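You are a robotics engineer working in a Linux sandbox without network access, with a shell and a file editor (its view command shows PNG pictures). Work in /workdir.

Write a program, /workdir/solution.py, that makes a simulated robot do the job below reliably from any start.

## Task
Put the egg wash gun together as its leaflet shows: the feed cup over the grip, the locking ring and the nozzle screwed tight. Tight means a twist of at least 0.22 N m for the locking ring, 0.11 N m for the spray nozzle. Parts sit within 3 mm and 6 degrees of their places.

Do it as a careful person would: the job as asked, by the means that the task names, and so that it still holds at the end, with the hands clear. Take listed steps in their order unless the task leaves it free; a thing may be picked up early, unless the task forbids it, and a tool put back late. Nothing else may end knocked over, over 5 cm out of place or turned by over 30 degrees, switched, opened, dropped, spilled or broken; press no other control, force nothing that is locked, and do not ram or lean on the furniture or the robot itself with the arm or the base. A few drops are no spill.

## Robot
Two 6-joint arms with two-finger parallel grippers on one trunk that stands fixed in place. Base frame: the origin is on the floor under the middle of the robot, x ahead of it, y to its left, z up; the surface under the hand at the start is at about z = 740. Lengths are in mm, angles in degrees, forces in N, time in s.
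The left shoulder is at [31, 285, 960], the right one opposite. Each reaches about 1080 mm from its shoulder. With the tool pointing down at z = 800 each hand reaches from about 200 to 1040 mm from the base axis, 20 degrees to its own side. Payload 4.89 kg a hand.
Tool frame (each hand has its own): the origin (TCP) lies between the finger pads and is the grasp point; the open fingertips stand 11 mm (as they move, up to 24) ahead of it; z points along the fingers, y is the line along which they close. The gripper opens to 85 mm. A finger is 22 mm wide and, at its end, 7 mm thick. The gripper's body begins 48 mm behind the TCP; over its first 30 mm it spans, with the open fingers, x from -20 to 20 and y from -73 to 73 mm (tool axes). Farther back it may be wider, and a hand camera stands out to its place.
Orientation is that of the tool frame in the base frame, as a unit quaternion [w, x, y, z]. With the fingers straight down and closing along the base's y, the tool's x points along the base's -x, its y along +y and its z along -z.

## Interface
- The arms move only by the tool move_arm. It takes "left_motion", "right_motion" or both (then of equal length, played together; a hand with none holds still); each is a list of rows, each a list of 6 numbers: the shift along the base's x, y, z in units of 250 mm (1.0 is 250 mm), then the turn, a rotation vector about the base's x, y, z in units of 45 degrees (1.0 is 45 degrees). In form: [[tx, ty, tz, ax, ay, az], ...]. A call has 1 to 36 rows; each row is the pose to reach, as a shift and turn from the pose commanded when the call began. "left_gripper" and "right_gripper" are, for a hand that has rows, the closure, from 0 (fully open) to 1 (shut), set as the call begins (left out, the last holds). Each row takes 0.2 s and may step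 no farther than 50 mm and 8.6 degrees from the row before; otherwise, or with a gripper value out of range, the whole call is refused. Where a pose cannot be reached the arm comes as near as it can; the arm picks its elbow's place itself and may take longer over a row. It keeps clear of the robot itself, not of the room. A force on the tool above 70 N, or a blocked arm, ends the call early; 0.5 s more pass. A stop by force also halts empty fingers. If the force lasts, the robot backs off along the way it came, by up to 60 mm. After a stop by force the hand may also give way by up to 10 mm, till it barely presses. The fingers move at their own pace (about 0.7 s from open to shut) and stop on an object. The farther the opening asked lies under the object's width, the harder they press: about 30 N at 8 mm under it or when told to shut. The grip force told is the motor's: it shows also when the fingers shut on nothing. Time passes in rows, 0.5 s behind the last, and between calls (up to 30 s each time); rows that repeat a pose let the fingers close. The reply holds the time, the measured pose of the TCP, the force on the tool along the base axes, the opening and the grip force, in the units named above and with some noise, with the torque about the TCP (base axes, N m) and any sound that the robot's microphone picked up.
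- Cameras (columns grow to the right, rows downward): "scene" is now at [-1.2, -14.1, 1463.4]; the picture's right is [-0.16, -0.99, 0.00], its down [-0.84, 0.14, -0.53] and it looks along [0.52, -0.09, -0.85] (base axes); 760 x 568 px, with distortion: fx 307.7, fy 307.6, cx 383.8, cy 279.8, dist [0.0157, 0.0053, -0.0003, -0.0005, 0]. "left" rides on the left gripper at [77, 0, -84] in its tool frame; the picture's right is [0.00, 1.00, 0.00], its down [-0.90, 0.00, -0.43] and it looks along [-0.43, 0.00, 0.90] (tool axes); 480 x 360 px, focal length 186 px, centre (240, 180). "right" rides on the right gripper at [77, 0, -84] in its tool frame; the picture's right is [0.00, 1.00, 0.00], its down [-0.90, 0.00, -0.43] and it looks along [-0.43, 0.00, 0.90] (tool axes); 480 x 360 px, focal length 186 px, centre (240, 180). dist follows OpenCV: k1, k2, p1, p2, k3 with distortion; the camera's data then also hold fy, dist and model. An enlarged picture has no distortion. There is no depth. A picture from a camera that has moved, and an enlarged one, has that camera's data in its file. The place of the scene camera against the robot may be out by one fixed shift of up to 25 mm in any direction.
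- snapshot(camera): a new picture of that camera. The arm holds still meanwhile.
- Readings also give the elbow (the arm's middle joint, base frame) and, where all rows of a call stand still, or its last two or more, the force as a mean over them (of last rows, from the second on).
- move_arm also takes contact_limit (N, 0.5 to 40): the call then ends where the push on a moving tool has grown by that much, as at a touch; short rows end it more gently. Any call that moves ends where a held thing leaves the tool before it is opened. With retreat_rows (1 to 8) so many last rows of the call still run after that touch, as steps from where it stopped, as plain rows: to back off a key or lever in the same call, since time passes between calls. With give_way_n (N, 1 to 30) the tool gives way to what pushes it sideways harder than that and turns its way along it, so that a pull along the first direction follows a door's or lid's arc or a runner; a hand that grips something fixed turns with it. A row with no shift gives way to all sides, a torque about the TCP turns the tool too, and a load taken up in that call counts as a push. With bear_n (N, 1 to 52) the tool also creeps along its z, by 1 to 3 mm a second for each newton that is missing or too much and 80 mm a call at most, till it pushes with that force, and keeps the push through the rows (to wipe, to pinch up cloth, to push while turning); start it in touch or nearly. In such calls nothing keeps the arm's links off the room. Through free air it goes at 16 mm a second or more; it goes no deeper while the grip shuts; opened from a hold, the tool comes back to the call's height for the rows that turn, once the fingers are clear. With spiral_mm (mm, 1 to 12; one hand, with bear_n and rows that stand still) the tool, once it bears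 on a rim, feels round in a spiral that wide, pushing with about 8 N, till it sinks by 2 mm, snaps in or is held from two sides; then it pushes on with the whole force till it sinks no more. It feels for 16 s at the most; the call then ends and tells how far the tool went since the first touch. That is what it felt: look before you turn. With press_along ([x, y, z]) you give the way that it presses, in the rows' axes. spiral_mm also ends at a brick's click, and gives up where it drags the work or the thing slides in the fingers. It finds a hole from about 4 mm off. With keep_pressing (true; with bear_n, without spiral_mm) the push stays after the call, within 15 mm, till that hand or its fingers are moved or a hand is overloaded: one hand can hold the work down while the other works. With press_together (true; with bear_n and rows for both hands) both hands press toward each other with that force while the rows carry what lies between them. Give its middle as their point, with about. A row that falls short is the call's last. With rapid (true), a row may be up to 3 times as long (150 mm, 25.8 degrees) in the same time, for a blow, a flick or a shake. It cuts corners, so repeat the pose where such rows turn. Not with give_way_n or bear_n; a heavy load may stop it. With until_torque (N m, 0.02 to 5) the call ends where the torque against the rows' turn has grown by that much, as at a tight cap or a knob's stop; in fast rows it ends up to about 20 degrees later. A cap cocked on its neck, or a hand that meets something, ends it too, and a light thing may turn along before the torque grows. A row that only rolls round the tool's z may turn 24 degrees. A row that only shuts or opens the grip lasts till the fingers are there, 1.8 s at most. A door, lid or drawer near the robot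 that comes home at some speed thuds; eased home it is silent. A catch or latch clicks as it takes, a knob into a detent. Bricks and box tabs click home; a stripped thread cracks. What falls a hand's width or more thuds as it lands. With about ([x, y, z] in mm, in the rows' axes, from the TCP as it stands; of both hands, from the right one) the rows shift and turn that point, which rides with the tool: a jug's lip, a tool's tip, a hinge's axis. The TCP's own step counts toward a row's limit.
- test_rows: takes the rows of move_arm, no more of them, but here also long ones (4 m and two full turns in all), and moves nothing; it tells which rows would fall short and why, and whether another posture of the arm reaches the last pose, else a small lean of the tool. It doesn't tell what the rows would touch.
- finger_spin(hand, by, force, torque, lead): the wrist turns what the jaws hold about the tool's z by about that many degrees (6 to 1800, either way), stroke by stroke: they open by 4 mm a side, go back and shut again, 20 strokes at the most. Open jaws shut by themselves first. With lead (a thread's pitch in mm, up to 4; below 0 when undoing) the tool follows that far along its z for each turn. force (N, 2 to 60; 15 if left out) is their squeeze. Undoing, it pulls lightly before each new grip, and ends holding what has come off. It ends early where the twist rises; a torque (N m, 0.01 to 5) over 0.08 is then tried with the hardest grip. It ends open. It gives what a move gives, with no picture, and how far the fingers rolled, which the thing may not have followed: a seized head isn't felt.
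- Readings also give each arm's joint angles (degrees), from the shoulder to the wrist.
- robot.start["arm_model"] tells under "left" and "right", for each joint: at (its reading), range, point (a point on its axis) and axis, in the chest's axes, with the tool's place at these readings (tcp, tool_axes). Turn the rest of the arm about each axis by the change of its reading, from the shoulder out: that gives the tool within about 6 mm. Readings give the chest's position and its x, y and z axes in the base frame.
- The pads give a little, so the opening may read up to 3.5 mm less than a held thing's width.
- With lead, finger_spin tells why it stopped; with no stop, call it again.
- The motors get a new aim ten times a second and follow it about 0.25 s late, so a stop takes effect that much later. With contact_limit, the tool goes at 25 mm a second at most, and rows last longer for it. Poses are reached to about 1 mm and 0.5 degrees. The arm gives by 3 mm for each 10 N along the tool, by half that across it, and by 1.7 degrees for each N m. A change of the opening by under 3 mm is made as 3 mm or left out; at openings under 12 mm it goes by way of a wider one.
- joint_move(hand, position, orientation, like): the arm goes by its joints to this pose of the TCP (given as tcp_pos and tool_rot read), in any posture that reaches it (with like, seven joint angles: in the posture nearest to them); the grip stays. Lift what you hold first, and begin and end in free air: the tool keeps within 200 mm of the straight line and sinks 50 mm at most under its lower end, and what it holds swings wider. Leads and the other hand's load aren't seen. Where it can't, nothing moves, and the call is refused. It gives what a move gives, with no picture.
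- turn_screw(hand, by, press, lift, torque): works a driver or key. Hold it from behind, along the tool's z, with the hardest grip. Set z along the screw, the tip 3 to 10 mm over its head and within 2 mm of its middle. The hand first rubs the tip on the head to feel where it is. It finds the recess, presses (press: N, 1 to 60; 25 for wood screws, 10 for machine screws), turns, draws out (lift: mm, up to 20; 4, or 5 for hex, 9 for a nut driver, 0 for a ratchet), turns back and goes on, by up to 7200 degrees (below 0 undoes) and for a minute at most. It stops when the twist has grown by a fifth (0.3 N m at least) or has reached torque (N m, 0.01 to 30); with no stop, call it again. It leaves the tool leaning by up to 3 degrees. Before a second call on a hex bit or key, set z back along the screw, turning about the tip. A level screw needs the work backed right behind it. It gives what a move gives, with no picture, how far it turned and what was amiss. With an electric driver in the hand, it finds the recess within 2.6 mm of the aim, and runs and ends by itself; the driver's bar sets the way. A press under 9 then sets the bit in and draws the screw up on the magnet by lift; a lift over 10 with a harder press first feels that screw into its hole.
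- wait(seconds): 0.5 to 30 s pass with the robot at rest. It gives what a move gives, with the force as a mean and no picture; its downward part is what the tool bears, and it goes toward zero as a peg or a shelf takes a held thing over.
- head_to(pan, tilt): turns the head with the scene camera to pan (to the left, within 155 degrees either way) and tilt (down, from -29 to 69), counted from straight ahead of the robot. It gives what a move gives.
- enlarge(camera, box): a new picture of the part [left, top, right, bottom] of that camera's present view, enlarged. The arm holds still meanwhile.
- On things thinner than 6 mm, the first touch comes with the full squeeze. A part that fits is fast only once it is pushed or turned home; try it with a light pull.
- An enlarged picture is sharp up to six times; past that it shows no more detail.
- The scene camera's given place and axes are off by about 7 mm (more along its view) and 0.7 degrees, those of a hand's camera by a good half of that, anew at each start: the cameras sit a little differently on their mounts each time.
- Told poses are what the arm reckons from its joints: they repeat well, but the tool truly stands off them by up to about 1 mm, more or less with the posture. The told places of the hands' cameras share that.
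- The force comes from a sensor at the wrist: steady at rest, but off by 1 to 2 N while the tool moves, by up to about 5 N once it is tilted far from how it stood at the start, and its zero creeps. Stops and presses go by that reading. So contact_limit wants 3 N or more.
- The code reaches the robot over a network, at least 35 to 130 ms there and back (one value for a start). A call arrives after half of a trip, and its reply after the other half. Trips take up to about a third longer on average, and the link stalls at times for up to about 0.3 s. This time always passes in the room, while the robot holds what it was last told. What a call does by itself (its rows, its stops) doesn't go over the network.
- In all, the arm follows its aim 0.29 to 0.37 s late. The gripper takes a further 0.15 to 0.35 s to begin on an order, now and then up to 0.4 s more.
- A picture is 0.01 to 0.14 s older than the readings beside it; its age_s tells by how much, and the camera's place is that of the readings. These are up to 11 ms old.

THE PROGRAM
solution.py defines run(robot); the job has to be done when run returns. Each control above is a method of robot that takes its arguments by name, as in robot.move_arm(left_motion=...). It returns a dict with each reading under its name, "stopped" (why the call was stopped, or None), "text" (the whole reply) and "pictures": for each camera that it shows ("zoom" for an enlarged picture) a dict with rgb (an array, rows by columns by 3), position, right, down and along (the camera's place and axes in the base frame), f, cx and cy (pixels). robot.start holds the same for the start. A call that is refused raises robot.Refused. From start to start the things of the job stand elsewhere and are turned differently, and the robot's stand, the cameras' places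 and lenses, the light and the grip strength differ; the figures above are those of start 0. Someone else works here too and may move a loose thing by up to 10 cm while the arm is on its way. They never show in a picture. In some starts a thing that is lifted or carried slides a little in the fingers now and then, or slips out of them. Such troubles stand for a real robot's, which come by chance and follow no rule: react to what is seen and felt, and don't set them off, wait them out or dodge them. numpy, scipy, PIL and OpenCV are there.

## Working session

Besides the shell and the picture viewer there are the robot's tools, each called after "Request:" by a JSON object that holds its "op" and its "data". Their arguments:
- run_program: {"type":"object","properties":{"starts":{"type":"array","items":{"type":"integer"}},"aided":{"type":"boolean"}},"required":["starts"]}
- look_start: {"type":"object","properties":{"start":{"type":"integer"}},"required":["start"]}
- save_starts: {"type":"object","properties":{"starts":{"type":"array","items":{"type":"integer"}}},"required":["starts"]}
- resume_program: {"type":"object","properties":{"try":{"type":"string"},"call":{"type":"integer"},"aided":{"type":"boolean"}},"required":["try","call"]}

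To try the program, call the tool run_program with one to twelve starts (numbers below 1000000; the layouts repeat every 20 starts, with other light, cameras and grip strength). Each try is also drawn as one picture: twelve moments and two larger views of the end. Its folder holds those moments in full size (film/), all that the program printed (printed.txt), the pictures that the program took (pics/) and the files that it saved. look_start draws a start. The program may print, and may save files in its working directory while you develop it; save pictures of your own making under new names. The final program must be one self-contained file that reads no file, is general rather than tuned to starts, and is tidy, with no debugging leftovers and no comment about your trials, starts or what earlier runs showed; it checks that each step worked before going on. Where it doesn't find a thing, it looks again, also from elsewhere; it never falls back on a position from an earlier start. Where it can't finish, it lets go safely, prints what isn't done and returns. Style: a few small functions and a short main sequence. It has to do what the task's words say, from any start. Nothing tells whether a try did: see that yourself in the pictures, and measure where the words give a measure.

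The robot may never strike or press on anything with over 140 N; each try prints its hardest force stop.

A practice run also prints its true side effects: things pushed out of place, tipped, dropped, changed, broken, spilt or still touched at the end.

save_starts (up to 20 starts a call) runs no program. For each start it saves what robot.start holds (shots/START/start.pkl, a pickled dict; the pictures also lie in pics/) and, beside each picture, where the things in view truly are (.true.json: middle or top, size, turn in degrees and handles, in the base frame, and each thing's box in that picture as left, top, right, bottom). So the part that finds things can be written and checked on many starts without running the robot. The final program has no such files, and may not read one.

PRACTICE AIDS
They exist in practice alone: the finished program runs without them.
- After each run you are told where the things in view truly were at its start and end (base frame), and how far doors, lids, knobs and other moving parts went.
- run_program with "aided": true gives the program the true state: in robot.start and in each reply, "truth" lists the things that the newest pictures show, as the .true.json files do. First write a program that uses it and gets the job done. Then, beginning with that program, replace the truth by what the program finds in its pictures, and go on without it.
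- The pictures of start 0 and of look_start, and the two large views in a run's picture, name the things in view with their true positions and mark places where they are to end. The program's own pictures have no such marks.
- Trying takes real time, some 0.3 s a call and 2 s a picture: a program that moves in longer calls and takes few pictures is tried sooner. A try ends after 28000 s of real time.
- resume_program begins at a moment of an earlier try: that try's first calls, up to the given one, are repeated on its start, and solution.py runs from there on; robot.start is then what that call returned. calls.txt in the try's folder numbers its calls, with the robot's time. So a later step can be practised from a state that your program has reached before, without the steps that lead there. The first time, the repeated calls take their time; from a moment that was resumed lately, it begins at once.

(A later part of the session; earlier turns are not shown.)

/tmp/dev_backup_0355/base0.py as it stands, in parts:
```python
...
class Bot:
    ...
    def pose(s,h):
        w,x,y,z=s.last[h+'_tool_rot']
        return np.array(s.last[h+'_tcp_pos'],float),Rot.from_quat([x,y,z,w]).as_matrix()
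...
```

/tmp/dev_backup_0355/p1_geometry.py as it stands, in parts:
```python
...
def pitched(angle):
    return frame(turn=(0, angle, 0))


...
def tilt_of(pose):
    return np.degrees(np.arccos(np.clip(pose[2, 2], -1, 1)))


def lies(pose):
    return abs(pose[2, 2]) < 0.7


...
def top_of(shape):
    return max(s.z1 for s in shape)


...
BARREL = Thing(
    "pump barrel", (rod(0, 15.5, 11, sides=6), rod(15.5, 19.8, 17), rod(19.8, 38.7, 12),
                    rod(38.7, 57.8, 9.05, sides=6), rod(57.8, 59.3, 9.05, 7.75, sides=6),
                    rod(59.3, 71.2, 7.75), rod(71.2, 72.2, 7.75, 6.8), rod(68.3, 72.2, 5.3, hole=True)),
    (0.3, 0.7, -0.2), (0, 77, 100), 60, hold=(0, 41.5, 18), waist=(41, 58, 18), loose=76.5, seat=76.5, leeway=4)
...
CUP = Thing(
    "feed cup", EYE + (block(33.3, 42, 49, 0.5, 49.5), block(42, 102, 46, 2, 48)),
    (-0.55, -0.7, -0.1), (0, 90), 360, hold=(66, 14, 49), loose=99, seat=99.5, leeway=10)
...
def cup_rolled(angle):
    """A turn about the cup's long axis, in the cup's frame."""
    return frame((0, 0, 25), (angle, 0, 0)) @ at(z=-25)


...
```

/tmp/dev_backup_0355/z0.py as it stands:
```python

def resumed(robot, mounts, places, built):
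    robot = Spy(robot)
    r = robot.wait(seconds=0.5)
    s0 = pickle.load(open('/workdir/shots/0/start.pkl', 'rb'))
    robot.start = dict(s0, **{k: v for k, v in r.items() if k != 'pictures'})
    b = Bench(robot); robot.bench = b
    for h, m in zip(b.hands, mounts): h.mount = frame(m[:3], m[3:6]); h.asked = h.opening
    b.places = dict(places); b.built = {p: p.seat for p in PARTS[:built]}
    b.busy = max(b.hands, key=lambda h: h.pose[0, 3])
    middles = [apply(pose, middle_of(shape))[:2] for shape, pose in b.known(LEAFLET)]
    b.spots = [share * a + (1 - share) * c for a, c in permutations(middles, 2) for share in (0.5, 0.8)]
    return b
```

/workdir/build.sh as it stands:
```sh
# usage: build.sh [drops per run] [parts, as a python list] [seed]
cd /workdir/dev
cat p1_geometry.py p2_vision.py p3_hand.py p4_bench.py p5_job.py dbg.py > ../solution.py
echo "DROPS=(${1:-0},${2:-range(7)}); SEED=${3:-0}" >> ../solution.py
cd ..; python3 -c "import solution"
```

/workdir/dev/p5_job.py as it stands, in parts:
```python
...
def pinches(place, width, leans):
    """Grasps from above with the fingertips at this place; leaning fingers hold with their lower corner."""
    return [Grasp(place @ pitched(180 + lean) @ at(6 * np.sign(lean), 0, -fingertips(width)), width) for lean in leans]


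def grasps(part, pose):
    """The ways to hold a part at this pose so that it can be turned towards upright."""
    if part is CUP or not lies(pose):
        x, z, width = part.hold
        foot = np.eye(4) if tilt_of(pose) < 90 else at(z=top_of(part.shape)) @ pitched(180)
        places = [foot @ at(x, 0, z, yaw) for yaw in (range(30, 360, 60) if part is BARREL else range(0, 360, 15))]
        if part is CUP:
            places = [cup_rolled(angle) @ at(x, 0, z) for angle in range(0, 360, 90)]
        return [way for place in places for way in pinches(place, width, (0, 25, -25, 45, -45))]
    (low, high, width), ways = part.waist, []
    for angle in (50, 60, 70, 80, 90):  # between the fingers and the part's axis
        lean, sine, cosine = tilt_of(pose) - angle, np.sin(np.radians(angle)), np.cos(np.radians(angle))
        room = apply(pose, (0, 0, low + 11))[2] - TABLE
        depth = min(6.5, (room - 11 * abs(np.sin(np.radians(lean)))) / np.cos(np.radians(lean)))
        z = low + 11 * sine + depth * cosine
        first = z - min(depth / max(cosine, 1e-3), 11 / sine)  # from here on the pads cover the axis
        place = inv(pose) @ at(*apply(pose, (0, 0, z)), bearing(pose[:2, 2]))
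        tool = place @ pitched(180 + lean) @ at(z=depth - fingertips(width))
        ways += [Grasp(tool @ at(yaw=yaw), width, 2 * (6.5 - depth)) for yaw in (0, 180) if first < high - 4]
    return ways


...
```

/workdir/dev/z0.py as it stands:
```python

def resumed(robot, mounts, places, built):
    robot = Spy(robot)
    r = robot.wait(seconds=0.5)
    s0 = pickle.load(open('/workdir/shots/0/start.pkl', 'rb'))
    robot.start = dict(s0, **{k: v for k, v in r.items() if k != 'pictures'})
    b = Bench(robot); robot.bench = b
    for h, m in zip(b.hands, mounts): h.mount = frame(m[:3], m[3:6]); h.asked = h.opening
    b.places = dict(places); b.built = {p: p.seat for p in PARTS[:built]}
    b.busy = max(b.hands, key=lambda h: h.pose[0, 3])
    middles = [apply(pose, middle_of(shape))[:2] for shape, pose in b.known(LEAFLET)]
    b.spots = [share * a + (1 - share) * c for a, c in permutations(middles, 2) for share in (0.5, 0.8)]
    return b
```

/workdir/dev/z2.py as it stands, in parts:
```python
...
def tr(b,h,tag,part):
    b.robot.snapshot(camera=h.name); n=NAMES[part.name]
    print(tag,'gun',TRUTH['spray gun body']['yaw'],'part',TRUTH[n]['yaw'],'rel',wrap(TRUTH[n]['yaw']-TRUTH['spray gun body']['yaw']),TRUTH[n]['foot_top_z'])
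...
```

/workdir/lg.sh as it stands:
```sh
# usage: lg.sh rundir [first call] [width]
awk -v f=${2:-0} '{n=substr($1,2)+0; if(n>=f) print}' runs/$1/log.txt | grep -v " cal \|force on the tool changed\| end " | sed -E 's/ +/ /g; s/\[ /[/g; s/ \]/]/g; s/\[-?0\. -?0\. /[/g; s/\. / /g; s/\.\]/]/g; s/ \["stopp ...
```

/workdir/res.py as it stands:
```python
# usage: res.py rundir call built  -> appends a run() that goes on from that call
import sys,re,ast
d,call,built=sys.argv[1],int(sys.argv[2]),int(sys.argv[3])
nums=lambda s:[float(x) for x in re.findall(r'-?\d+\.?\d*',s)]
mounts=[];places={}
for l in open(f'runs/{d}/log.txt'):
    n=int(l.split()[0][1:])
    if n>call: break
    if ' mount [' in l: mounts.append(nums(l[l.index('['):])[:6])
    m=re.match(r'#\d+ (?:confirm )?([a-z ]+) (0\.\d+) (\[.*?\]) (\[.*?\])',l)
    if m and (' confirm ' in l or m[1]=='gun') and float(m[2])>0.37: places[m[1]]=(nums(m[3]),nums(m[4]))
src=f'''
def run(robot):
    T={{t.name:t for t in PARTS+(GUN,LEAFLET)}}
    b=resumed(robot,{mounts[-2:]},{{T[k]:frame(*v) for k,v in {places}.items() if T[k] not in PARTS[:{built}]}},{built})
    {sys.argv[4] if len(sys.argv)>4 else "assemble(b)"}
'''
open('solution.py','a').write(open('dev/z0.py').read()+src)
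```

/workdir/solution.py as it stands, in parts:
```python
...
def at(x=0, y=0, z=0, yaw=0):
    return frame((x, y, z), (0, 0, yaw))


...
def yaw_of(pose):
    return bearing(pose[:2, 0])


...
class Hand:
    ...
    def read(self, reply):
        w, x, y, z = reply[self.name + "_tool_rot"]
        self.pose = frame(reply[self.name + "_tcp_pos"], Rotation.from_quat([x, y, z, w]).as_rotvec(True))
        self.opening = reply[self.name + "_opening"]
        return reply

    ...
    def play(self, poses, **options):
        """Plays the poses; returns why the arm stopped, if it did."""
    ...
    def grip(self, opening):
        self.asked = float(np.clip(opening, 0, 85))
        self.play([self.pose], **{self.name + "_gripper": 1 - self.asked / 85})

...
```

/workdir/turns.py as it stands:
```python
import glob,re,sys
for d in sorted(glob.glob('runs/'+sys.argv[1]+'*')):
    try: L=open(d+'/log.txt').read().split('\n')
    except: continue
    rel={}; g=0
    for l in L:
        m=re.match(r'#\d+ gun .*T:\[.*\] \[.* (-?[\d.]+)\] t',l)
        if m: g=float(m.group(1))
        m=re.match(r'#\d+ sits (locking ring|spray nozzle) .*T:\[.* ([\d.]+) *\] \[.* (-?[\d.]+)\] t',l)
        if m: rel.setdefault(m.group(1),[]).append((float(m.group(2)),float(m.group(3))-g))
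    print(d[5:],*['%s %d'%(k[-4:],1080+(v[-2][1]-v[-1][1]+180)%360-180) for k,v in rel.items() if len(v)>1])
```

Request:
{"op": "resume_program", "data": {"try": "075_start190", "call": 367, "aided": true}}

```text
start 190: the program ran to its end; ended at 1229 s after 24 calls; force stops 0; side effects: gun nozzle is still touched; picture: runs/082_start190/film.png
truly, at the start (base frame, mm): spray gun body middle [485.0, -15.0, 786.0], turned -90.0 degrees; gun piston middle [272.0, 24.0, 766.0], turned -37.0 degrees; piston spring middle [580.0, 25.0, 750.0], turned 35.0 degrees; pump barrel middle [366.0, 208.0, 776.0], turned 119.0 degrees; feed cup middle [502.0, -182.0, 765.0], turned -156.0 degrees; swirl valve middle [612.0, 211.0, 748.0], turned 136.0 degrees; locking ring middle [370.0, 123.0, 751.0], turned 52.0 degrees; spray nozzle middle [392.0, 26.0, 754.0], turned -72.0 degrees; leaflet middle [748.0, 4.0, 873.0], turned -93.0 degrees; cube tin middle [565.0, -560.0, 767.0], turned -90.0 degrees; cube tin middle [665.0, -560.0, 767.0], turned -90.0 degrees
truly, at the end (base frame, mm): spray gun body middle [484.0, 83.0, 786.0], turned -101.0 degrees; pump barrel middle [495.0, 142.0, 853.0], turned 79.0 degrees; feed cup middle [487.0, 98.0, 863.0], turned -101.0 degrees; locking ring middle [495.0, 142.0, 830.0], turned 42.0 degrees; spray nozzle middle [495.0, 142.0, 896.0], turned 126.0 degrees; leaflet middle [748.0, 4.0, 873.0], turned -93.0 degrees; cube tin middle [565.0, -652.0, 767.0], turned -90.0 degrees; cube tin middle [565.0, -560.0, 767.0], turned -90.0 degrees; frozen plain dough roll middle [545.0, -775.0, 764.0], turned -90.0 degrees
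#2     finger_spin the twist at the wrist rose to the torque asked for ['fingers rolled: 170.0', 'strokes: 4', 'stopped: the twist at the wrist rose to the torque asked for']
after spin gun -101.0 part 140.0 rel -119.0 [878.0, 914.0]
#5     move_arm stopped in row 4 (left hand): the torque grew by the amount asked; the commanded pose is now the measured one ['stopped in row 4 (left hand): the torque grew by the amount asked; the commanded pose is now the measured one']
#5 tighten stopped in row 4 (left hand): the torque grew by the amount asked; the commanded pose is now the measured one 1.96 0.00
#6 tighten None 17.34 -0.30
True
after tighten gun -101.0 part 126.0 rel -133.0 [878.0, 914.0]
#10     move_arm stopped in row 2 (left hand): the torque grew by the amount asked; the commanded pose is now the measured one ['stopped in row 2 (left hand): the torque grew by the amount asked; the commanded pose is now the measured one']
#10 tighten stopped in row 2 (left hand): the torque grew by the amount asked; the commanded pose is now the measured one 0.84 0.00
#11     move_arm stopped in row 12 (left hand): the torque grew by the amount asked; the commanded pose is now the measured one ['stopped in row 12 (left hand): the torque grew by the amount asked; the commanded pose is now the measured one']
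#11 tighten stopped in row 12 (left hand): the torque grew by the amount asked; the commanded pose is now the measured one 10.18 -0.90
True
after tighten gun -101.0 part 126.0 rel -133.0 [878.0, 914.0]
None [0.02, 0.1, 0.44]
hard gun -101.0 part 126.0 rel -133.0 [878.0, 914.0]
None [-0.07, 0.12, 0.28]
hard gun -101.0 part 126.0 rel -133.0 [878.0, 914.0]
None [-0.08, 0.17, 0.13]
hard gun -101.0 part 126.0 rel -133.0 [878.0, 914.0]
None [-0.08, 0.24, 0.43]
hard gun -101.0 part 126.0 rel -133.0 [878.0, 914.0]
None [-0.02, 0.19, 0.39]
hard gun -101.0 part 126.0 rel -133.0 [878.0, 914.0]
```

```bash
cd /workdir; grep "sits locking" runs/075_start177/log.txt | cut -c1-200; cat >> dev/z2.py <<'EOF'
def exp6(b,part):
    h=min(b.hands,key=lambda h:h.pose[2,3]); b.busy=h; LOG[0]=None
    r=b.robot.finger_spin(hand=h.name,by=900,force=25,torque=0.12,lead=part.pitch); h.read(r)
    tr(b,h,'after spin',part)
    def mean():
        v=[b.robot.wait(seconds=0.5)[h.name+'_wrist_torque'][2] for _ in range(10)]
        return '%.3f +- %.3f max %.2f'%(np.mean(v),np.std(v),max(v))
    print('free',mean())
    h.grip(0); print('gripped',mean(),LAST[0][h.name+'_grip_force'])
    for i in range(5):
        h.play([h.pose@at(yaw=3)])
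        tr(b,h,'yaw %.1f tq %s'%(yaw_of(h.pose),mean()),part)
    h.grip(66)
    for i in range(2):
        r=b.robot.finger_spin(hand=h.name,by=20,force=60,torque=0.7,lead=part.pitch); h.read(r)
        tr(b,h,'after hard spin',part)
EOF
sh build.sh; cat dev/z2.py >> solution.py; python3 res.py 075_start177 243 3 "exp6(b,RING)"
```

```text
#238 sits locking ring 0.73 0.08 [627.31 153.36 825.78] [  0.     0.   -89.58] T:[628. 154. 826.] [ 0.  0. 13.] t0
#251 sits locking ring 0.71 0.33 [627.08 153.8  819.83] [  0.     0.   -89.93] T:[628. 155. 820.] [0. 0. 0.] t0
```

Request:
{"op": "resume_program", "data": {"try": "075_start177", "call": 243, "aided": true}}

```text
start 177: the program ran to its end; ended at 817 s after 89 calls; force stops 0; side effects: none; picture: runs/083_start177/film.png
truly, at the start (base frame, mm): spray gun body middle [629.0, 94.0, 786.0], turned -89.0 degrees; gun piston middle [420.0, 239.0, 766.0], turned 70.0 degrees; piston spring middle [558.0, 81.0, 750.0], turned -164.0 degrees; pump barrel middle [563.0, 333.0, 776.0], turned 40.0 degrees; feed cup middle [594.0, -98.0, 765.0], turned 54.0 degrees; swirl valve middle [433.0, 44.0, 748.0], turned -1.0 degrees; locking ring middle [716.0, 186.0, 751.0], turned 13.0 degrees; spray nozzle middle [781.0, 341.0, 754.0], turned 27.0 degrees; cube tin middle [715.0, -460.0, 767.0], turned -90.0 degrees; leaflet middle [888.0, 27.0, 873.0], turned -97.0 degrees
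truly, at the end (base frame, mm): spray gun body middle [625.0, 94.0, 786.0], turned -94.0 degrees; pump barrel middle [629.0, 154.0, 853.0], turned 27.0 degrees; feed cup middle [594.0, -98.0, 765.0], turned 54.0 degrees; swirl valve middle [433.0, 44.0, 748.0], turned -1.0 degrees; locking ring middle [629.0, 154.0, 830.0], turned -7.0 degrees; spray nozzle middle [781.0, 341.0, 754.0], turned 27.0 degrees; leaflet middle [888.0, 27.0, 873.0], turned -97.0 degrees
#2     finger_spin the twist at the wrist rose to the torque asked for ['fingers rolled: 174.0', 'strokes: 4', 'stopped: the twist at the wrist rose to the torque asked for']
after spin gun -91.0 part -1.0 rel 90.0 [820.0, 841.0]
free 0.004 +- 0.005 max 0.01
gripped 0.029 +- 0.105 max 0.15 20.0
yaw 154.5 tq 0.137 +- 0.121 max 0.38 gun -91.0 part -2.0 rel 89.0 [820.0, 841.0]
yaw 151.2 tq 0.123 +- 0.062 max 0.24 gun -91.0 part -4.0 rel 87.0 [820.0, 841.0]
yaw 148.2 tq 0.116 +- 0.092 max 0.33 gun -92.0 part -5.0 rel 87.0 [820.0, 841.0]
yaw 145.3 tq 0.215 +- 0.068 max 0.34 gun -92.0 part -5.0 rel 87.0 [820.0, 841.0]
yaw 142.4 tq 0.040 +- 0.082 max 0.20 gun -92.0 part -5.0 rel 87.0 [820.0, 841.0]
#86     finger_spin None ['fingers rolled: 20.0', 'strokes: 1']
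after hard spin gun -92.0 part -5.0 rel 87.0 [820.0, 841.0]
#88     finger_spin None ['fingers rolled: 20.0', 'strokes: 1']
after hard spin gun -94.0 part -7.0 rel 87.0 [820.0, 841.0]
```

```bash
cd /workdir; sh build.sh
```

```text
(no output)
```

Request:
{"op": "run_program", "data": {"starts": [201,202,203,204,205,206,207,208,209,210,211,212], "aided": true}}

```text
start 201: the program ran to its end; ended at 1056 s after 323 calls; force stops 0; side effects: none; picture: runs/084_start201/film.png
truly, at the start (base frame, mm): spray gun body middle [521.0, -51.0, 786.0], turned 10.0 degrees; gun piston middle [354.0, 16.0, 766.0], turned -113.0 degrees; piston spring middle [613.0, 77.0, 750.0], turned 24.0 degrees; pump barrel middle [564.0, 165.0, 776.0], turned 26.0 degrees; feed cup middle [429.0, -250.0, 765.0], turned 10.0 degrees; swirl valve middle [378.0, 216.0, 748.0], turned -27.0 degrees; locking ring middle [413.0, 108.0, 751.0], turned -115.0 degrees; spray nozzle middle [533.0, 105.0, 754.0], turned 22.0 degrees; cube tin middle [615.0, -510.0, 767.0], turned -90.0 degrees; cube tin middle [715.0, -510.0, 767.0], turned -90.0 degrees; leaflet middle [788.0, -8.0, 873.0], turned -86.0 degrees; cube tin middle [615.0, -602.0, 767.0], turned -90.0 degrees; cube tin middle [715.0, -602.0, 767.0], turned -90.0 degrees
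truly, at the end (base frame, mm): spray gun body middle [519.0, -42.0, 786.0], turned 19.0 degrees; piston spring middle [462.0, -63.0, 821.0], turned 48.0 degrees; pump barrel middle [462.0, -62.0, 853.0], turned -41.0 degrees; feed cup middle [504.0, -48.0, 863.0], turned 19.0 degrees; locking ring middle [462.0, -62.0, 830.0], turned -128.0 degrees; spray nozzle middle [462.0, -62.0, 896.0], turned 146.0 degrees; frozen plain dough roll middle [595.0, -725.0, 764.0], turned -90.0 degrees; cube tin middle [615.0, -602.0, 767.0], turned -90.0 degrees

start 202: the program ran to its end; ended at 1103 s after 326 calls; force stops 0; side effects: none; picture: runs/084_start202/film.png
truly, at the start (base frame, mm): spray gun body middle [620.0, -38.0, 786.0], turned -61.0 degrees; gun piston middle [725.0, -99.0, 766.0], turned -100.0 degrees; piston spring middle [493.0, -165.0, 750.0], turned -62.0 degrees; pump barrel middle [582.0, 146.0, 776.0], turned 70.0 degrees; feed cup middle [684.0, -242.0, 765.0], turned 96.0 degrees; swirl valve middle [541.0, -181.0, 748.0], turned -82.0 degrees; locking ring middle [472.0, -58.0, 751.0], turned -146.0 degrees; spray nozzle middle [673.0, 180.0, 754.0], turned 160.0 degrees; cube tin middle [715.0, -610.0, 767.0], turned -90.0 degrees; leaflet middle [888.0, 3.0, 873.0], turned -96.0 degrees
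truly, at the end (base frame, mm): spray gun body middle [617.0, -36.0, 786.0], turned -65.0 degrees; gun piston middle [590.0, 18.0, 832.0], turned -86.0 degrees; piston spring middle [591.0, 18.0, 821.0], turned -49.0 degrees; pump barrel middle [590.0, 18.0, 853.0], turned 56.0 degrees; feed cup middle [610.0, -22.0, 863.0], turned -64.0 degrees; swirl valve middle [591.0, 18.0, 893.0], turned -72.0 degrees; locking ring middle [591.0, 18.0, 830.0], turned -168.0 degrees; spray nozzle middle [590.0, 18.0, 896.0], turned -92.0 degrees

start 203: the program ran to its end; ended at 1014 s after 306 calls; force stops 0; side effects: none; picture: runs/084_start203/film.png
truly, at the start (base frame, mm): spray gun body middle [577.0, -196.0, 786.0], turned 152.0 degrees; gun piston middle [606.0, 102.0, 766.0], turned 6.0 degrees; piston spring middle [625.0, 167.0, 750.0], turned -180.0 degrees; pump barrel middle [640.0, -19.0, 776.0], turned -37.0 degrees; feed cup middle [398.0, -183.0, 765.0], turned -63.0 degrees; swirl valve middle [571.0, 134.0, 748.0], turned -91.0 degrees; locking ring middle [501.0, 24.0, 751.0], turned -29.0 degrees; spray nozzle middle [381.0, -334.0, 754.0], turned 85.0 degrees; leaflet middle [823.0, -156.0, 873.0], turned -84.0 degrees; cube tin middle [665.0, -610.0, 767.0], turned -90.0 degrees; cube tin middle [765.0, -610.0, 767.0], turned -90.0 degrees
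truly, at the end (base frame, mm): spray gun body middle [572.0, -208.0, 786.0], turned 161.0 degrees; gun piston middle [629.0, -227.0, 832.0], turned 45.0 degrees; piston spring middle [629.0, -226.0, 821.0], turned 145.0 degrees; pump barrel middle [629.0, -227.0, 853.0], turned -79.0 degrees; feed cup middle [587.0, -212.0, 863.0], turned 161.0 degrees; swirl valve middle [629.0, -227.0, 893.0], turned -110.0 degrees; locking ring middle [629.0, -227.0, 830.0], turned -63.0 degrees; spray nozzle middle [629.0, -227.0, 896.0], turned -169.0 degrees

start 204: the program ran to its end; ended at 1039 s after 315 calls; force stops 0; side effects: none; picture: runs/084_start204/film.png
truly, at the start (base frame, mm): spray gun body middle [509.0, 61.0, 786.0], turned 86.0 degrees; gun piston middle [436.0, 22.0, 766.0], turned -30.0 degrees; piston spring middle [442.0, -44.0, 750.0], turned -173.0 degrees; pump barrel middle [395.0, 152.0, 776.0], turned -59.0 degrees; feed cup middle [463.0, -160.0, 765.0], turned -7.0 degrees; swirl valve middle [304.0, 50.0, 748.0], turned -100.0 degrees; locking ring middle [586.0, 257.0, 751.0], turned -31.0 degrees; spray nozzle middle [609.0, 174.0, 754.0], turned 17.0 degrees; leaflet middle [791.0, 23.0, 873.0], turned -96.0 degrees; cube tin middle [615.0, -510.0, 767.0], turned -90.0 degrees
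truly, at the end (base frame, mm): spray gun body middle [495.0, 49.0, 786.0], turned 95.0 degrees; gun piston middle [501.0, -10.0, 832.0], turned -40.0 degrees; piston spring middle [500.0, -10.0, 821.0], turned -172.0 degrees; pump barrel middle [500.0, -10.0, 853.0], turned -25.0 degrees; feed cup middle [496.0, 34.0, 863.0], turned 95.0 degrees; locking ring middle [500.0, -10.0, 830.0], turned -41.0 degrees; spray nozzle middle [500.0, -10.0, 896.0], turned 125.0 degrees; cube tin middle [615.0, -602.0, 767.0], turned -90.0 degrees

start 205: the program ran to its end; ended at 1131 s after 350 calls; force stops 0; side effects: none; picture: runs/084_start205/film.png
truly, at the start (base frame, mm): spray gun body middle [688.0, -20.0, 786.0], turned -50.0 degrees; gun piston middle [537.0, -19.0, 766.0], turned 180.0 degrees; piston spring middle [432.0, -16.0, 750.0], turned 115.0 degrees; pump barrel middle [515.0, 34.0, 776.0], turned -179.0 degrees; feed cup middle [592.0, -148.0, 765.0], turned 22.0 degrees; swirl valve middle [458.0, 275.0, 748.0], turned 127.0 degrees; locking ring middle [415.0, 100.0, 751.0], turned 104.0 degrees; spray nozzle middle [475.0, 235.0, 754.0], turned 51.0 degrees; leaflet middle [713.0, 263.0, 873.0], turned -39.0 degrees
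truly, at the end (base frame, mm): spray gun body middle [688.0, -25.0, 786.0], turned -52.0 degrees; gun piston middle [652.0, 22.0, 832.0], turned -141.0 degrees; piston spring middle [652.0, 22.0, 821.0], turned 104.0 degrees; pump barrel middle [651.0, 22.0, 853.0], turned -172.0 degrees; feed cup middle [679.0, -13.0, 863.0], turned -52.0 degrees; swirl valve middle [651.0, 22.0, 893.0], turned 152.0 degrees; locking ring middle [651.0, 22.0, 830.0], turned 94.0 degrees; spray nozzle middle [651.0, 22.0, 896.0], turned 147.0 degrees

start 206: the program ran to its end; ended at 1062 s after 315 calls; force stops 0; side effects: none; picture: runs/084_start206/film.png
truly, at the start (base frame, mm): spray gun body middle [421.0, 9.0, 786.0], turned 121.0 degrees; gun piston middle [269.0, -67.0, 766.0], turned 163.0 degrees; piston spring middle [304.0, 9.0, 750.0], turned -32.0 degrees; pump barrel middle [478.0, 222.0, 776.0], turned -142.0 degrees; feed cup middle [405.0, -314.0, 765.0], turned 82.0 degrees; swirl valve middle [312.0, 157.0, 748.0], turned 94.0 degrees; locking ring middle [549.0, 112.0, 751.0], turned -104.0 degrees; spray nozzle middle [513.0, -222.0, 754.0], turned -123.0 degrees; leaflet middle [750.0, 8.0, 873.0], turned -103.0 degrees; cube tin middle [565.0, -560.0, 767.0], turned -90.0 degrees
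truly, at the end (base frame, mm): spray gun body middle [413.0, -3.0, 786.0], turned 129.0 degrees; pump barrel middle [450.0, -50.0, 853.0], turned -171.0 degrees; feed cup middle [422.0, -15.0, 863.0], turned 129.0 degrees; locking ring middle [450.0, -50.0, 830.0], turned -145.0 degrees; spray nozzle middle [450.0, -50.0, 896.0], turned -53.0 degrees; cube tin middle [565.0, -652.0, 767.0], turned -90.0 degrees; cube tin middle [565.0, -560.0, 767.0], turned -90.0 degrees; frozen plain dough roll middle [545.0, -775.0, 764.0], turned -90.0 degrees

start 207: the program ran to its end; ended at 1591 s after 457 calls; force stops 0; side effects: none; picture: runs/084_start207/film.png
truly, at the start (base frame, mm): spray gun body middle [563.0, -122.0, 786.0], turned -103.0 degrees; gun piston middle [572.0, 137.0, 766.0], turned 24.0 degrees; piston spring middle [658.0, 134.0, 750.0], turned -137.0 degrees; pump barrel middle [369.0, -10.0, 776.0], turned 123.0 degrees; feed cup middle [407.0, -219.0, 765.0], turned 72.0 degrees; swirl valve middle [456.0, -55.0, 748.0], turned 98.0 degrees; locking ring middle [411.0, 92.0, 751.0], turned 36.0 degrees; spray nozzle middle [505.0, 97.0, 754.0], turned 61.0 degrees; leaflet middle [797.0, 12.0, 873.0], turned -92.0 degrees; cube tin middle [615.0, -610.0, 767.0], turned -90.0 degrees
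truly, at the end (base frame, mm): spray gun body middle [557.0, -120.0, 786.0], turned -109.0 degrees; gun piston middle [578.0, -64.0, 832.0], turned 9.0 degrees; piston spring middle [578.0, -64.0, 821.0], turned -142.0 degrees; pump barrel middle [578.0, -64.0, 853.0], turned 71.0 degrees; feed cup middle [563.0, -106.0, 863.0], turned -109.0 degrees; swirl valve middle [578.0, -63.0, 893.0], turned 107.0 degrees; locking ring middle [577.0, -64.0, 830.0], turned 13.0 degrees; spray nozzle middle [578.0, -64.0, 896.0], turned 119.0 degrees; cube tin middle [615.0, -610.0, 767.0], turned -90.0 degrees; cube tin middle [615.0, -702.0, 767.0], turned -90.0 degrees

start 208: the program ran to its end; ended at 2158 s after 546 calls; force stops 0; side effects: none; picture: runs/084_start208/film.png
truly, at the start (base frame, mm): spray gun body middle [576.0, -19.0, 786.0], turned 59.0 degrees; gun piston middle [402.0, 96.0, 766.0], turned 16.0 degrees; piston spring middle [448.0, 102.0, 750.0], turned -178.0 degrees; pump barrel middle [455.0, 157.0, 776.0], turned 168.0 degrees; feed cup middle [410.0, -107.0, 765.0], turned -28.0 degrees; swirl valve middle [476.0, -186.0, 748.0], turned -169.0 degrees; locking ring middle [695.0, 248.0, 751.0], turned -74.0 degrees; spray nozzle middle [607.0, 139.0, 754.0], turned -176.0 degrees; leaflet middle [810.0, -81.0, 873.0], turned -102.0 degrees; cube tin middle [665.0, -560.0, 767.0], turned -90.0 degrees; cube tin middle [765.0, -560.0, 767.0], turned -90.0 degrees
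truly, at the end (base frame, mm): spray gun body middle [503.0, 27.0, 786.0], turned 45.0 degrees; gun piston middle [461.0, -15.0, 832.0], turned -59.0 degrees; piston spring middle [460.0, -15.0, 821.0], turned 133.0 degrees; pump barrel middle [461.0, -16.0, 853.0], turned 165.0 degrees; feed cup middle [403.0, -109.0, 765.0], turned -33.0 degrees; swirl valve middle [476.0, -186.0, 748.0], turned -169.0 degrees; locking ring middle [461.0, -15.0, 830.0], turned -137.0 degrees; spray nozzle middle [607.0, 139.0, 754.0], turned -176.0 degrees
Not done (the fingers did not close on the feed cup): feed cup, swirl valve, spray nozzle

start 209: the program ran to its end; ended at 1155 s after 341 calls; force stops 0; side effects: none; picture: runs/084_start209/film.png
truly, at the start (base frame, mm): spray gun body middle [549.0, 19.0, 786.0], turned -97.0 degrees; gun piston middle [361.0, 158.0, 766.0], turned 119.0 degrees; piston spring middle [461.0, 63.0, 750.0], turned -14.0 degrees; pump barrel middle [369.0, 104.0, 776.0], turned 99.0 degrees; feed cup middle [390.0, -250.0, 765.0], turned 13.0 degrees; swirl valve middle [446.0, 5.0, 748.0], turned 42.0 degrees; locking ring middle [412.0, -115.0, 751.0], turned 75.0 degrees; spray nozzle middle [544.0, 170.0, 754.0], turned -142.0 degrees; leaflet middle [795.0, -49.0, 873.0], turned -103.0 degrees
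truly, at the end (base frame, mm): spray gun body middle [556.0, 18.0, 786.0], turned -90.0 degrees; gun piston middle [556.0, 78.0, 832.0], turned 179.0 degrees; piston spring middle [556.0, 78.0, 821.0], turned -16.0 degrees; pump barrel middle [556.0, 78.0, 853.0], turned 150.0 degrees; feed cup middle [556.0, 33.0, 863.0], turned -90.0 degrees; swirl valve middle [556.0, 78.0, 893.0], turned 26.0 degrees; locking ring middle [556.0, 78.0, 830.0], turned 72.0 degrees; spray nozzle middle [556.0, 78.0, 896.0], turned 136.0 degrees; cube tin middle [615.0, -610.0, 767.0], turned -90.0 degrees; cube tin middle [615.0, -702.0, 767.0], turned -90.0 degrees

start 210: the program ran to its end; ended at 1144 s after 339 calls; force stops 0; side effects: none; picture: runs/084_start210/film.png
truly, at the start (base frame, mm): spray gun body middle [485.0, -15.0, 786.0], turned -90.0 degrees; gun piston middle [272.0, 24.0, 766.0], turned -37.0 degrees; piston spring middle [580.0, 25.0, 750.0], turned 35.0 degrees; pump barrel middle [366.0, 208.0, 776.0], turned 119.0 degrees; feed cup middle [502.0, -182.0, 765.0], turned -156.0 degrees; swirl valve middle [612.0, 211.0, 748.0], turned 136.0 degrees; locking ring middle [370.0, 123.0, 751.0], turned 52.0 degrees; spray nozzle middle [392.0, 26.0, 754.0], turned -72.0 degrees; leaflet middle [748.0, 4.0, 873.0], turned -93.0 degrees; cube tin middle [665.0, -560.0, 767.0], turned -90.0 degrees; cube tin middle [565.0, -560.0, 767.0], turned -90.0 degrees
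truly, at the end (base frame, mm): spray gun body middle [483.0, -16.0, 786.0], turned -92.0 degrees; piston spring middle [485.0, 44.0, 821.0], turned -176.0 degrees; pump barrel middle [485.0, 44.0, 853.0], turned 149.0 degrees; feed cup middle [484.0, 0.0, 863.0], turned -91.0 degrees; swirl valve middle [486.0, 44.0, 893.0], turned 119.0 degrees; locking ring middle [485.0, 44.0, 830.0], turned 32.0 degrees; spray nozzle middle [485.0, 44.0, 896.0], turned 91.0 degrees; cube tin middle [565.0, -652.0, 767.0], turned -90.0 degrees; cube tin middle [565.0, -560.0, 767.0], turned -90.0 degrees; frozen plain dough roll middle [545.0, -775.0, 764.0], turned -90.0 degrees

start 211: the program ran to its end; ended at 1345 s after 409 calls; force stops 0; side effects: none; picture: runs/084_start211/film.png
truly, at the start (base frame, mm): spray gun body middle [488.0, 150.0, 786.0], turned 178.0 degrees; gun piston middle [385.0, 231.0, 766.0], turned 142.0 degrees; piston spring middle [438.0, 9.0, 750.0], turned -141.0 degrees; pump barrel middle [474.0, 318.0, 776.0], turned 80.0 degrees; feed cup middle [375.0, -190.0, 765.0], turned 82.0 degrees; swirl valve middle [492.0, 17.0, 748.0], turned 113.0 degrees; locking ring middle [536.0, 292.0, 751.0], turned -93.0 degrees; spray nozzle middle [448.0, 79.0, 754.0], turned -175.0 degrees; leaflet middle [792.0, 8.0, 873.0], turned -84.0 degrees
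truly, at the end (base frame, mm): spray gun body middle [487.0, 151.0, 786.0], turned 175.0 degrees; gun piston middle [546.0, 146.0, 832.0], turned 169.0 degrees; piston spring middle [547.0, 146.0, 821.0], turned 162.0 degrees; pump barrel middle [546.0, 146.0, 853.0], turned 55.0 degrees; feed cup middle [502.0, 150.0, 863.0], turned 175.0 degrees; swirl valve middle [546.0, 146.0, 893.0], turned 114.0 degrees; locking ring middle [547.0, 146.0, 830.0], turned -130.0 degrees; spray nozzle middle [546.0, 146.0, 896.0], turned 52.0 degrees; frozen plain dough roll middle [595.0, -725.0, 764.0], turned -90.0 degrees; cube tin middle [615.0, -602.0, 767.0], turned -90.0 degrees

start 212: the program ran to its end; ended at 1053 s after 322 calls; force stops 0; side effects: none; picture: runs/084_start212/film.png
truly, at the start (base frame, mm): spray gun body middle [557.0, -136.0, 786.0], turned -106.0 degrees; gun piston middle [551.0, 21.0, 766.0], turned 114.0 degrees; piston spring middle [387.0, 106.0, 750.0], turned 104.0 degrees; pump barrel middle [379.0, -7.0, 776.0], turned 92.0 degrees; feed cup middle [539.0, -339.0, 765.0], turned -61.0 degrees; swirl valve middle [445.0, -144.0, 748.0], turned 154.0 degrees; locking ring middle [499.0, 114.0, 751.0], turned 124.0 degrees; spray nozzle middle [441.0, 252.0, 754.0], turned -3.0 degrees; leaflet middle [822.0, -10.0, 873.0], turned -107.0 degrees; cube tin middle [665.0, -560.0, 767.0], turned -90.0 degrees; cube tin middle [765.0, -560.0, 767.0], turned -90.0 degrees; cube tin middle [665.0, -652.0, 767.0], turned -90.0 degrees; cube tin middle [765.0, -652.0, 767.0], turned -90.0 degrees
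truly, at the end (base frame, mm): spray gun body middle [551.0, -136.0, 786.0], turned -113.0 degrees; gun piston middle [575.0, -81.0, 832.0], turned 46.0 degrees; pump barrel middle [575.0, -81.0, 853.0], turned 66.0 degrees; feed cup middle [557.0, -121.0, 863.0], turned -114.0 degrees; swirl valve middle [575.0, -81.0, 893.0], turned -170.0 degrees; locking ring middle [575.0, -81.0, 830.0], turned 83.0 degrees; spray nozzle middle [575.0, -81.0, 896.0], turned 112.0 degrees
```

```bash
cd /workdir; python3 turns.py 084 | tr '\n' ';'; echo; grep -c FAILED runs/084*/log.txt | sed 's/.*start//; s/.log.txt//' | tr '\n' ' '; echo; grep FAILED runs/084_start207/log.txt | cut -c1-100; sh lg.sh 084_start208 200 190 | grep -v "guess\|ink" | grep -n "cup\|FAILED\|gripped" | cut -d: -f2- | head -50
```

```text
084_start201 ring 1097 zzle 1072;084_start202 ring 1098 zzle 1078;084_start203 ring 1097 zzle 1080;084_start204 ring 1097 zzle 1080;084_start205 ring 1098 zzle 1080;084_start206 ring 1100 zzle 1080;084_start207 ring 1099 zzle 1080;084_start208 ring 1097;084_start209 ring 1099 zzle 1080;084_start210 ring 1098 zzle 1080;084_start211 ring 1096 zzle 1080;084_start212 ring 1098 zzle 1080;
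201:0 202:0 203:0 204:0 205:1 206:0 207:1 208:11 209:0 210:0 211:1 212:0 
#168 FAILED stopped in row 6 (right hand): the held thing left the tool; the commanded pose is now t
#206 gripped 17.9 22.3 [0.58 -0.17 -0.36]
#227 gripped 49.0 21.0 [-0.09 -0.36 0.61]
#259 pick feed cup 182.6 right tilt 45 roll -28 width 49 put tilt 45 roll 7
#265 hover feed cup 0.71 [369.0 -85.6 739.5] [-28.2] T:[370.5 -86.0] [-28] t0
#268 gripped 51.7 27.2 [0.55 -0.28 0.3]
#271 FAILED the fingers did not close on the feed cup
#290 confirm feed cup 0.63 [368.4 -85.4 739.5] [-29.1] T:[369.9 -85.3] [-29] t0
#290 pick feed cup 180.4 left tilt 45 roll 8 width 49 put tilt 45 roll 48
#297 hover feed cup 0.67 [367.2 -85.2 739.5] [-28.7] T:[369.9 -85.3] [-29] t0
#300 gripped 52.8 26.3 [0.24 0.17 -0.2]
#303 FAILED the fingers did not close on the feed cup
#320 confirm feed cup 0.63 [367.5 -85.1 739.5] [-29.6] T:[367.9 -85.3] [-29] t0
#320 pick feed cup 178.7 right tilt 45 roll -29 width 49 put tilt 45 roll 7
#325 hover feed cup 0.71 [367.4 -85.0 739.5] [-29.5] T:[367.9 -85.3] [-29] t0
#328 gripped 51.3 27.0 [0.57 -0.05 0.3]
#331 FAILED the fingers did not close on the feed cup
#350 confirm feed cup 0.63 [366.1 -84.9 739.5] [-30.3] T:[367.2 -84.6] [-30] t0
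#350 pick feed cup 177.1 left tilt 45 roll 8 width 49 put tilt 45 roll 48
#357 hover feed cup 0.67 [365.3 -84.7 739.5] [-29.9] T:[367.2 -84.6] [-30] t0
#360 gripped 52.1 26.5 [0.15 0.17 0.6]
#363 FAILED the fingers did not close on the feed cup
#380 confirm feed cup 0.63 [366.1 -85.3 739.5] [-30.1] T:[367.2 -85.6] [-30] t0
#380 pick feed cup 175.4 right tilt 45 roll -29 width 49 put tilt 45 roll 7
#385 hover feed cup 0.72 [366.1 -85.5 739.5] [-30.1] T:[367.2 -85.6] [-30] t0
#388 gripped 51.7 26.8 [0.32 0.14 -0.1]
#391 FAILED the fingers did not close on the feed cup
#410 confirm feed cup 0.62 [366.2 -85.0 739.5] [-30.8] T:[367.2 -85.6] [-30] t0
#410 pick feed cup 173.5 left tilt 45 roll 7 width 49 put tilt 45 roll 48
#417 hover feed cup 0.68 [365.5 -84.8 739.5] [-30.4] T:[367.2 -85.6] [-30] t0
#420 gripped 52.4 26.6 [-0.41 0.19 -0.3]
#423 FAILED the fingers did not close on the feed cup
#440 confirm feed cup 0.63 [365.7 -85.4 739.5] [-30.7] T:[366.2 -85.6] [-30] t0
#440 pick feed cup 171.7 right tilt 45 roll -30 width 49 put tilt 45 roll 7
#445 hover feed cup 0.71 [365.3 -85.7 739.5] [-30.8] T:[366.2 -85.6] [-30] t0
#448 gripped 51.7 27.1 [-0.25 -0.1 0.7]
#451 FAILED the fingers did not close on the feed cup
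#470 confirm feed cup 0.62 [364.8 -85.1 739.5] [-31.9] T:[365.6 -84.9] [-31] t0
#470 pick feed cup 169.7 left tilt 45 roll 7 width 49 put tilt 45 roll 48
#477 hover feed cup 0.68 [364.4 -84.9 739.5] [-31.4] T:[365.6 -84.9] [-31] t0
#480 gripped 52.1 26.8 [-0.54 -0.34 0.1]
#483 FAILED the fingers did not close on the feed cup
#500 confirm feed cup 0.62 [365.6 -84.6 739.5] [-32.2] T:[366.0 -84.3] [-32] t0
#500 pick feed cup 168.6 right tilt 45 roll -30 width 49 put tilt 45 roll 7
#505 hover feed cup 0.71 [365.0 -84.7 739.5] [-32.2] T:[366.0 -84.3] [-32] t0
#508 gripped 52.1 26.8 [0.16 0.17 -0.3]
#511 FAILED the fingers did not close on the feed cup
#530 confirm feed cup 0.62 [364.8 -84.4 739.5] [-33.0] T:[365.5 -83.6] [-33] t0
#530 pick feed cup 166.6 left tilt 45 roll 6 width 49 put tilt 45 roll 48
#537 hover feed cup 0.67 [363.6 -84.4 739.5] [-32.5] T:[365.5 -83.6] [-33] t0
#540 gripped 52.4 26.5 [-0.03 -0.01 -0.5]
```

```bash
cd /workdir; for d in runs/0[5-8]*; do [ -f $d/log.txt ] && awk -v d=${d#runs/} '/ pick feed cup/{t=$8; p=$15} / pick /&&!/feed cup/{t=""} / gripped /&&t!=""{print "tilt",t,"put",p,$3,d; t=""}' $d/log.txt; done | awk '{k=$2"/"$4; n[k]++; v[k]=v[k]" "$5} END{for(k in n) print k, n[k], substr(v[k],1,150)}'; ls runs/084_start208/o26*
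```

```text
25/25 2  48.70 49.10
25/65 1  49.30
45/45 26  49.90 49.60 49.90 49.30 49.30 49.60 49.60 49.60 49.90 49.60 49.60 49.60 49.90 49.30 49.60 49.90 51.70 52.80 51.30 52.10 51.70 52.40 51.70 52.10 52.10
0/0 89  30.00 29.90 30.10 30.10 30.00 30.00 30.10 29.90 30.00 30.10 30.00 30.00 30.00 30.00 49.10 49.30 49.30 48.80 48.80 49.20 48.80 49.20 48.80 49.30 49.30
runs/084_start208/o265_hover.jpg
```

```bash
cd /workdir; for d in runs/0[5-8]*; do [ -f $d/log.txt ] && grep -H "pick feed cup.*tilt 45 roll.*put" $d/log.txt | head -1 | cut -c1-130; done; ls runs/084_start208/pics | sed -n '1,400p' | grep "^26[0-9].*png"
```

```text
runs/062_start150/log.txt:#11 pick feed cup 174.18 right tilt 45 roll -165 width 49 put tilt 45 roll 46
runs/063_start150/log.txt:#11 pick feed cup 173.65 left tilt 45 roll -116 width 49 put tilt 45 roll 103
runs/064_start150/log.txt:#11 pick feed cup 174.15 right tilt 45 roll -165 width 49 put tilt 45 roll 46
runs/065_start150/log.txt:#11 pick feed cup 173.19 left tilt 45 roll -117 width 49 put tilt 45 roll 103
runs/084_start208/log.txt:#259 pick feed cup 182.61 right tilt 45 roll -28 width 49 put tilt 45 roll 7
261_zoom.png
266_zoom.png
```

View /workdir/runs/084_start208/o265_hover.jpg

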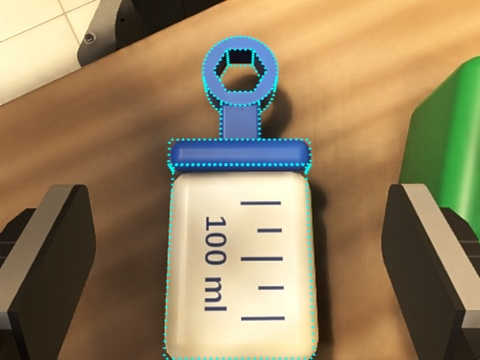

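```bash
cd /workdir; python3 - <<'EOF'
s=open('dev/p5_job.py').read()
old=s[s.index('    if part is CUP or not lies(pose):\n        x, z, width'):s.index('    (low, high, width), ways = part.waist, []')]
new='''    (x, z, width), leans = part.hold, (0, 25, -25, 45, -45)
    if part is CUP:  # leaning fingers hold it higher, so that their links stay clear of it
        return [way for angle in range(0, 360, 90) for lean in leans
                for way in pinches(cup_rolled(angle) @ at(x, 0, z + abs(lean) / 3), width, [lean])]
    if not lies(pose):
        foot = np.eye(4) if tilt_of(pose) < 90 else at(z=top_of(part.shape)) @ pitched(180)
        yaws = range(30, 360, 60) if part is BARREL else range(0, 360, 15)
        return [way for yaw in yaws for way in pinches(foot @ at(x, 0, z, yaw), width, leans)]
'''
open('dev/p5_job.py','w').write(s.replace(old,new))
EOF
sh build.sh; python3 res.py 084_start208 259 4 "[fasten(b,p) for p in PARTS[4:]]"; sh lg.sh 084_start208 0 150 | grep -B3 -A3 FAILED | head -12
```

```text
#9 candidate gun 0.61 0.00
#11 confirm gun 0.66 [542.7 -75.0] [59.7] T:[545.1 -70.4] [59] t0
#32 mount [0.31 2.0 -2.4 0.22 -0.01 -0.01 544.4 -71.2] 0.04
#32 FAILED the views of the gun's mouth did not agree
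#37 confirm gun 0.17 [546.6 -67.4] [75.2] T:[460.4 -14.7] [56] t0
#39 candidate gun 0.57 0.00
#43 confirm gun 0.58 [459.9 -13.8] [56.6] T:[460.4 -14.7] [56] t0
--
#259 pick feed cup 182.6 right tilt 45 roll -28 width 49 put tilt 45 roll 7
#265 hover feed cup 0.71 [369.0 -85.6 739.5] [-28.2] T:[370.5 -86.0] [-28] t0
#268 gripped 51.7 27.2 [0.55 -0.28 0.3]
#271 FAILED the fingers did not close on the feed cup
```

Request:
{"op": "resume_program", "data": {"try": "084_start208", "call": 259, "aided": true}}

```text
start 208: the program ran to its end; ended at 1112 s after 97 calls; force stops 0; side effects: none; picture: runs/085_start208/film.png
truly, at the start (base frame, mm): spray gun body middle [576.0, -19.0, 786.0], turned 59.0 degrees; gun piston middle [402.0, 96.0, 766.0], turned 16.0 degrees; piston spring middle [448.0, 102.0, 750.0], turned -178.0 degrees; pump barrel middle [455.0, 157.0, 776.0], turned 168.0 degrees; feed cup middle [410.0, -107.0, 765.0], turned -28.0 degrees; swirl valve middle [476.0, -186.0, 748.0], turned -169.0 degrees; locking ring middle [695.0, 248.0, 751.0], turned -74.0 degrees; spray nozzle middle [607.0, 139.0, 754.0], turned -176.0 degrees; leaflet middle [810.0, -81.0, 873.0], turned -102.0 degrees; cube tin middle [665.0, -560.0, 767.0], turned -90.0 degrees; cube tin middle [765.0, -560.0, 767.0], turned -90.0 degrees
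truly, at the end (base frame, mm): spray gun body middle [503.0, 30.0, 786.0], turned 44.0 degrees; gun piston middle [460.0, -11.0, 832.0], turned -60.0 degrees; piston spring middle [459.0, -11.0, 821.0], turned 132.0 degrees; pump barrel middle [460.0, -12.0, 853.0], turned 163.0 degrees; feed cup middle [492.0, 19.0, 863.0], turned 43.0 degrees; locking ring middle [460.0, -11.0, 830.0], turned -138.0 degrees; spray nozzle middle [460.0, -12.0, 896.0], turned -106.0 degrees; leaflet middle [810.0, -81.0, 873.0], turned -102.0 degrees
```

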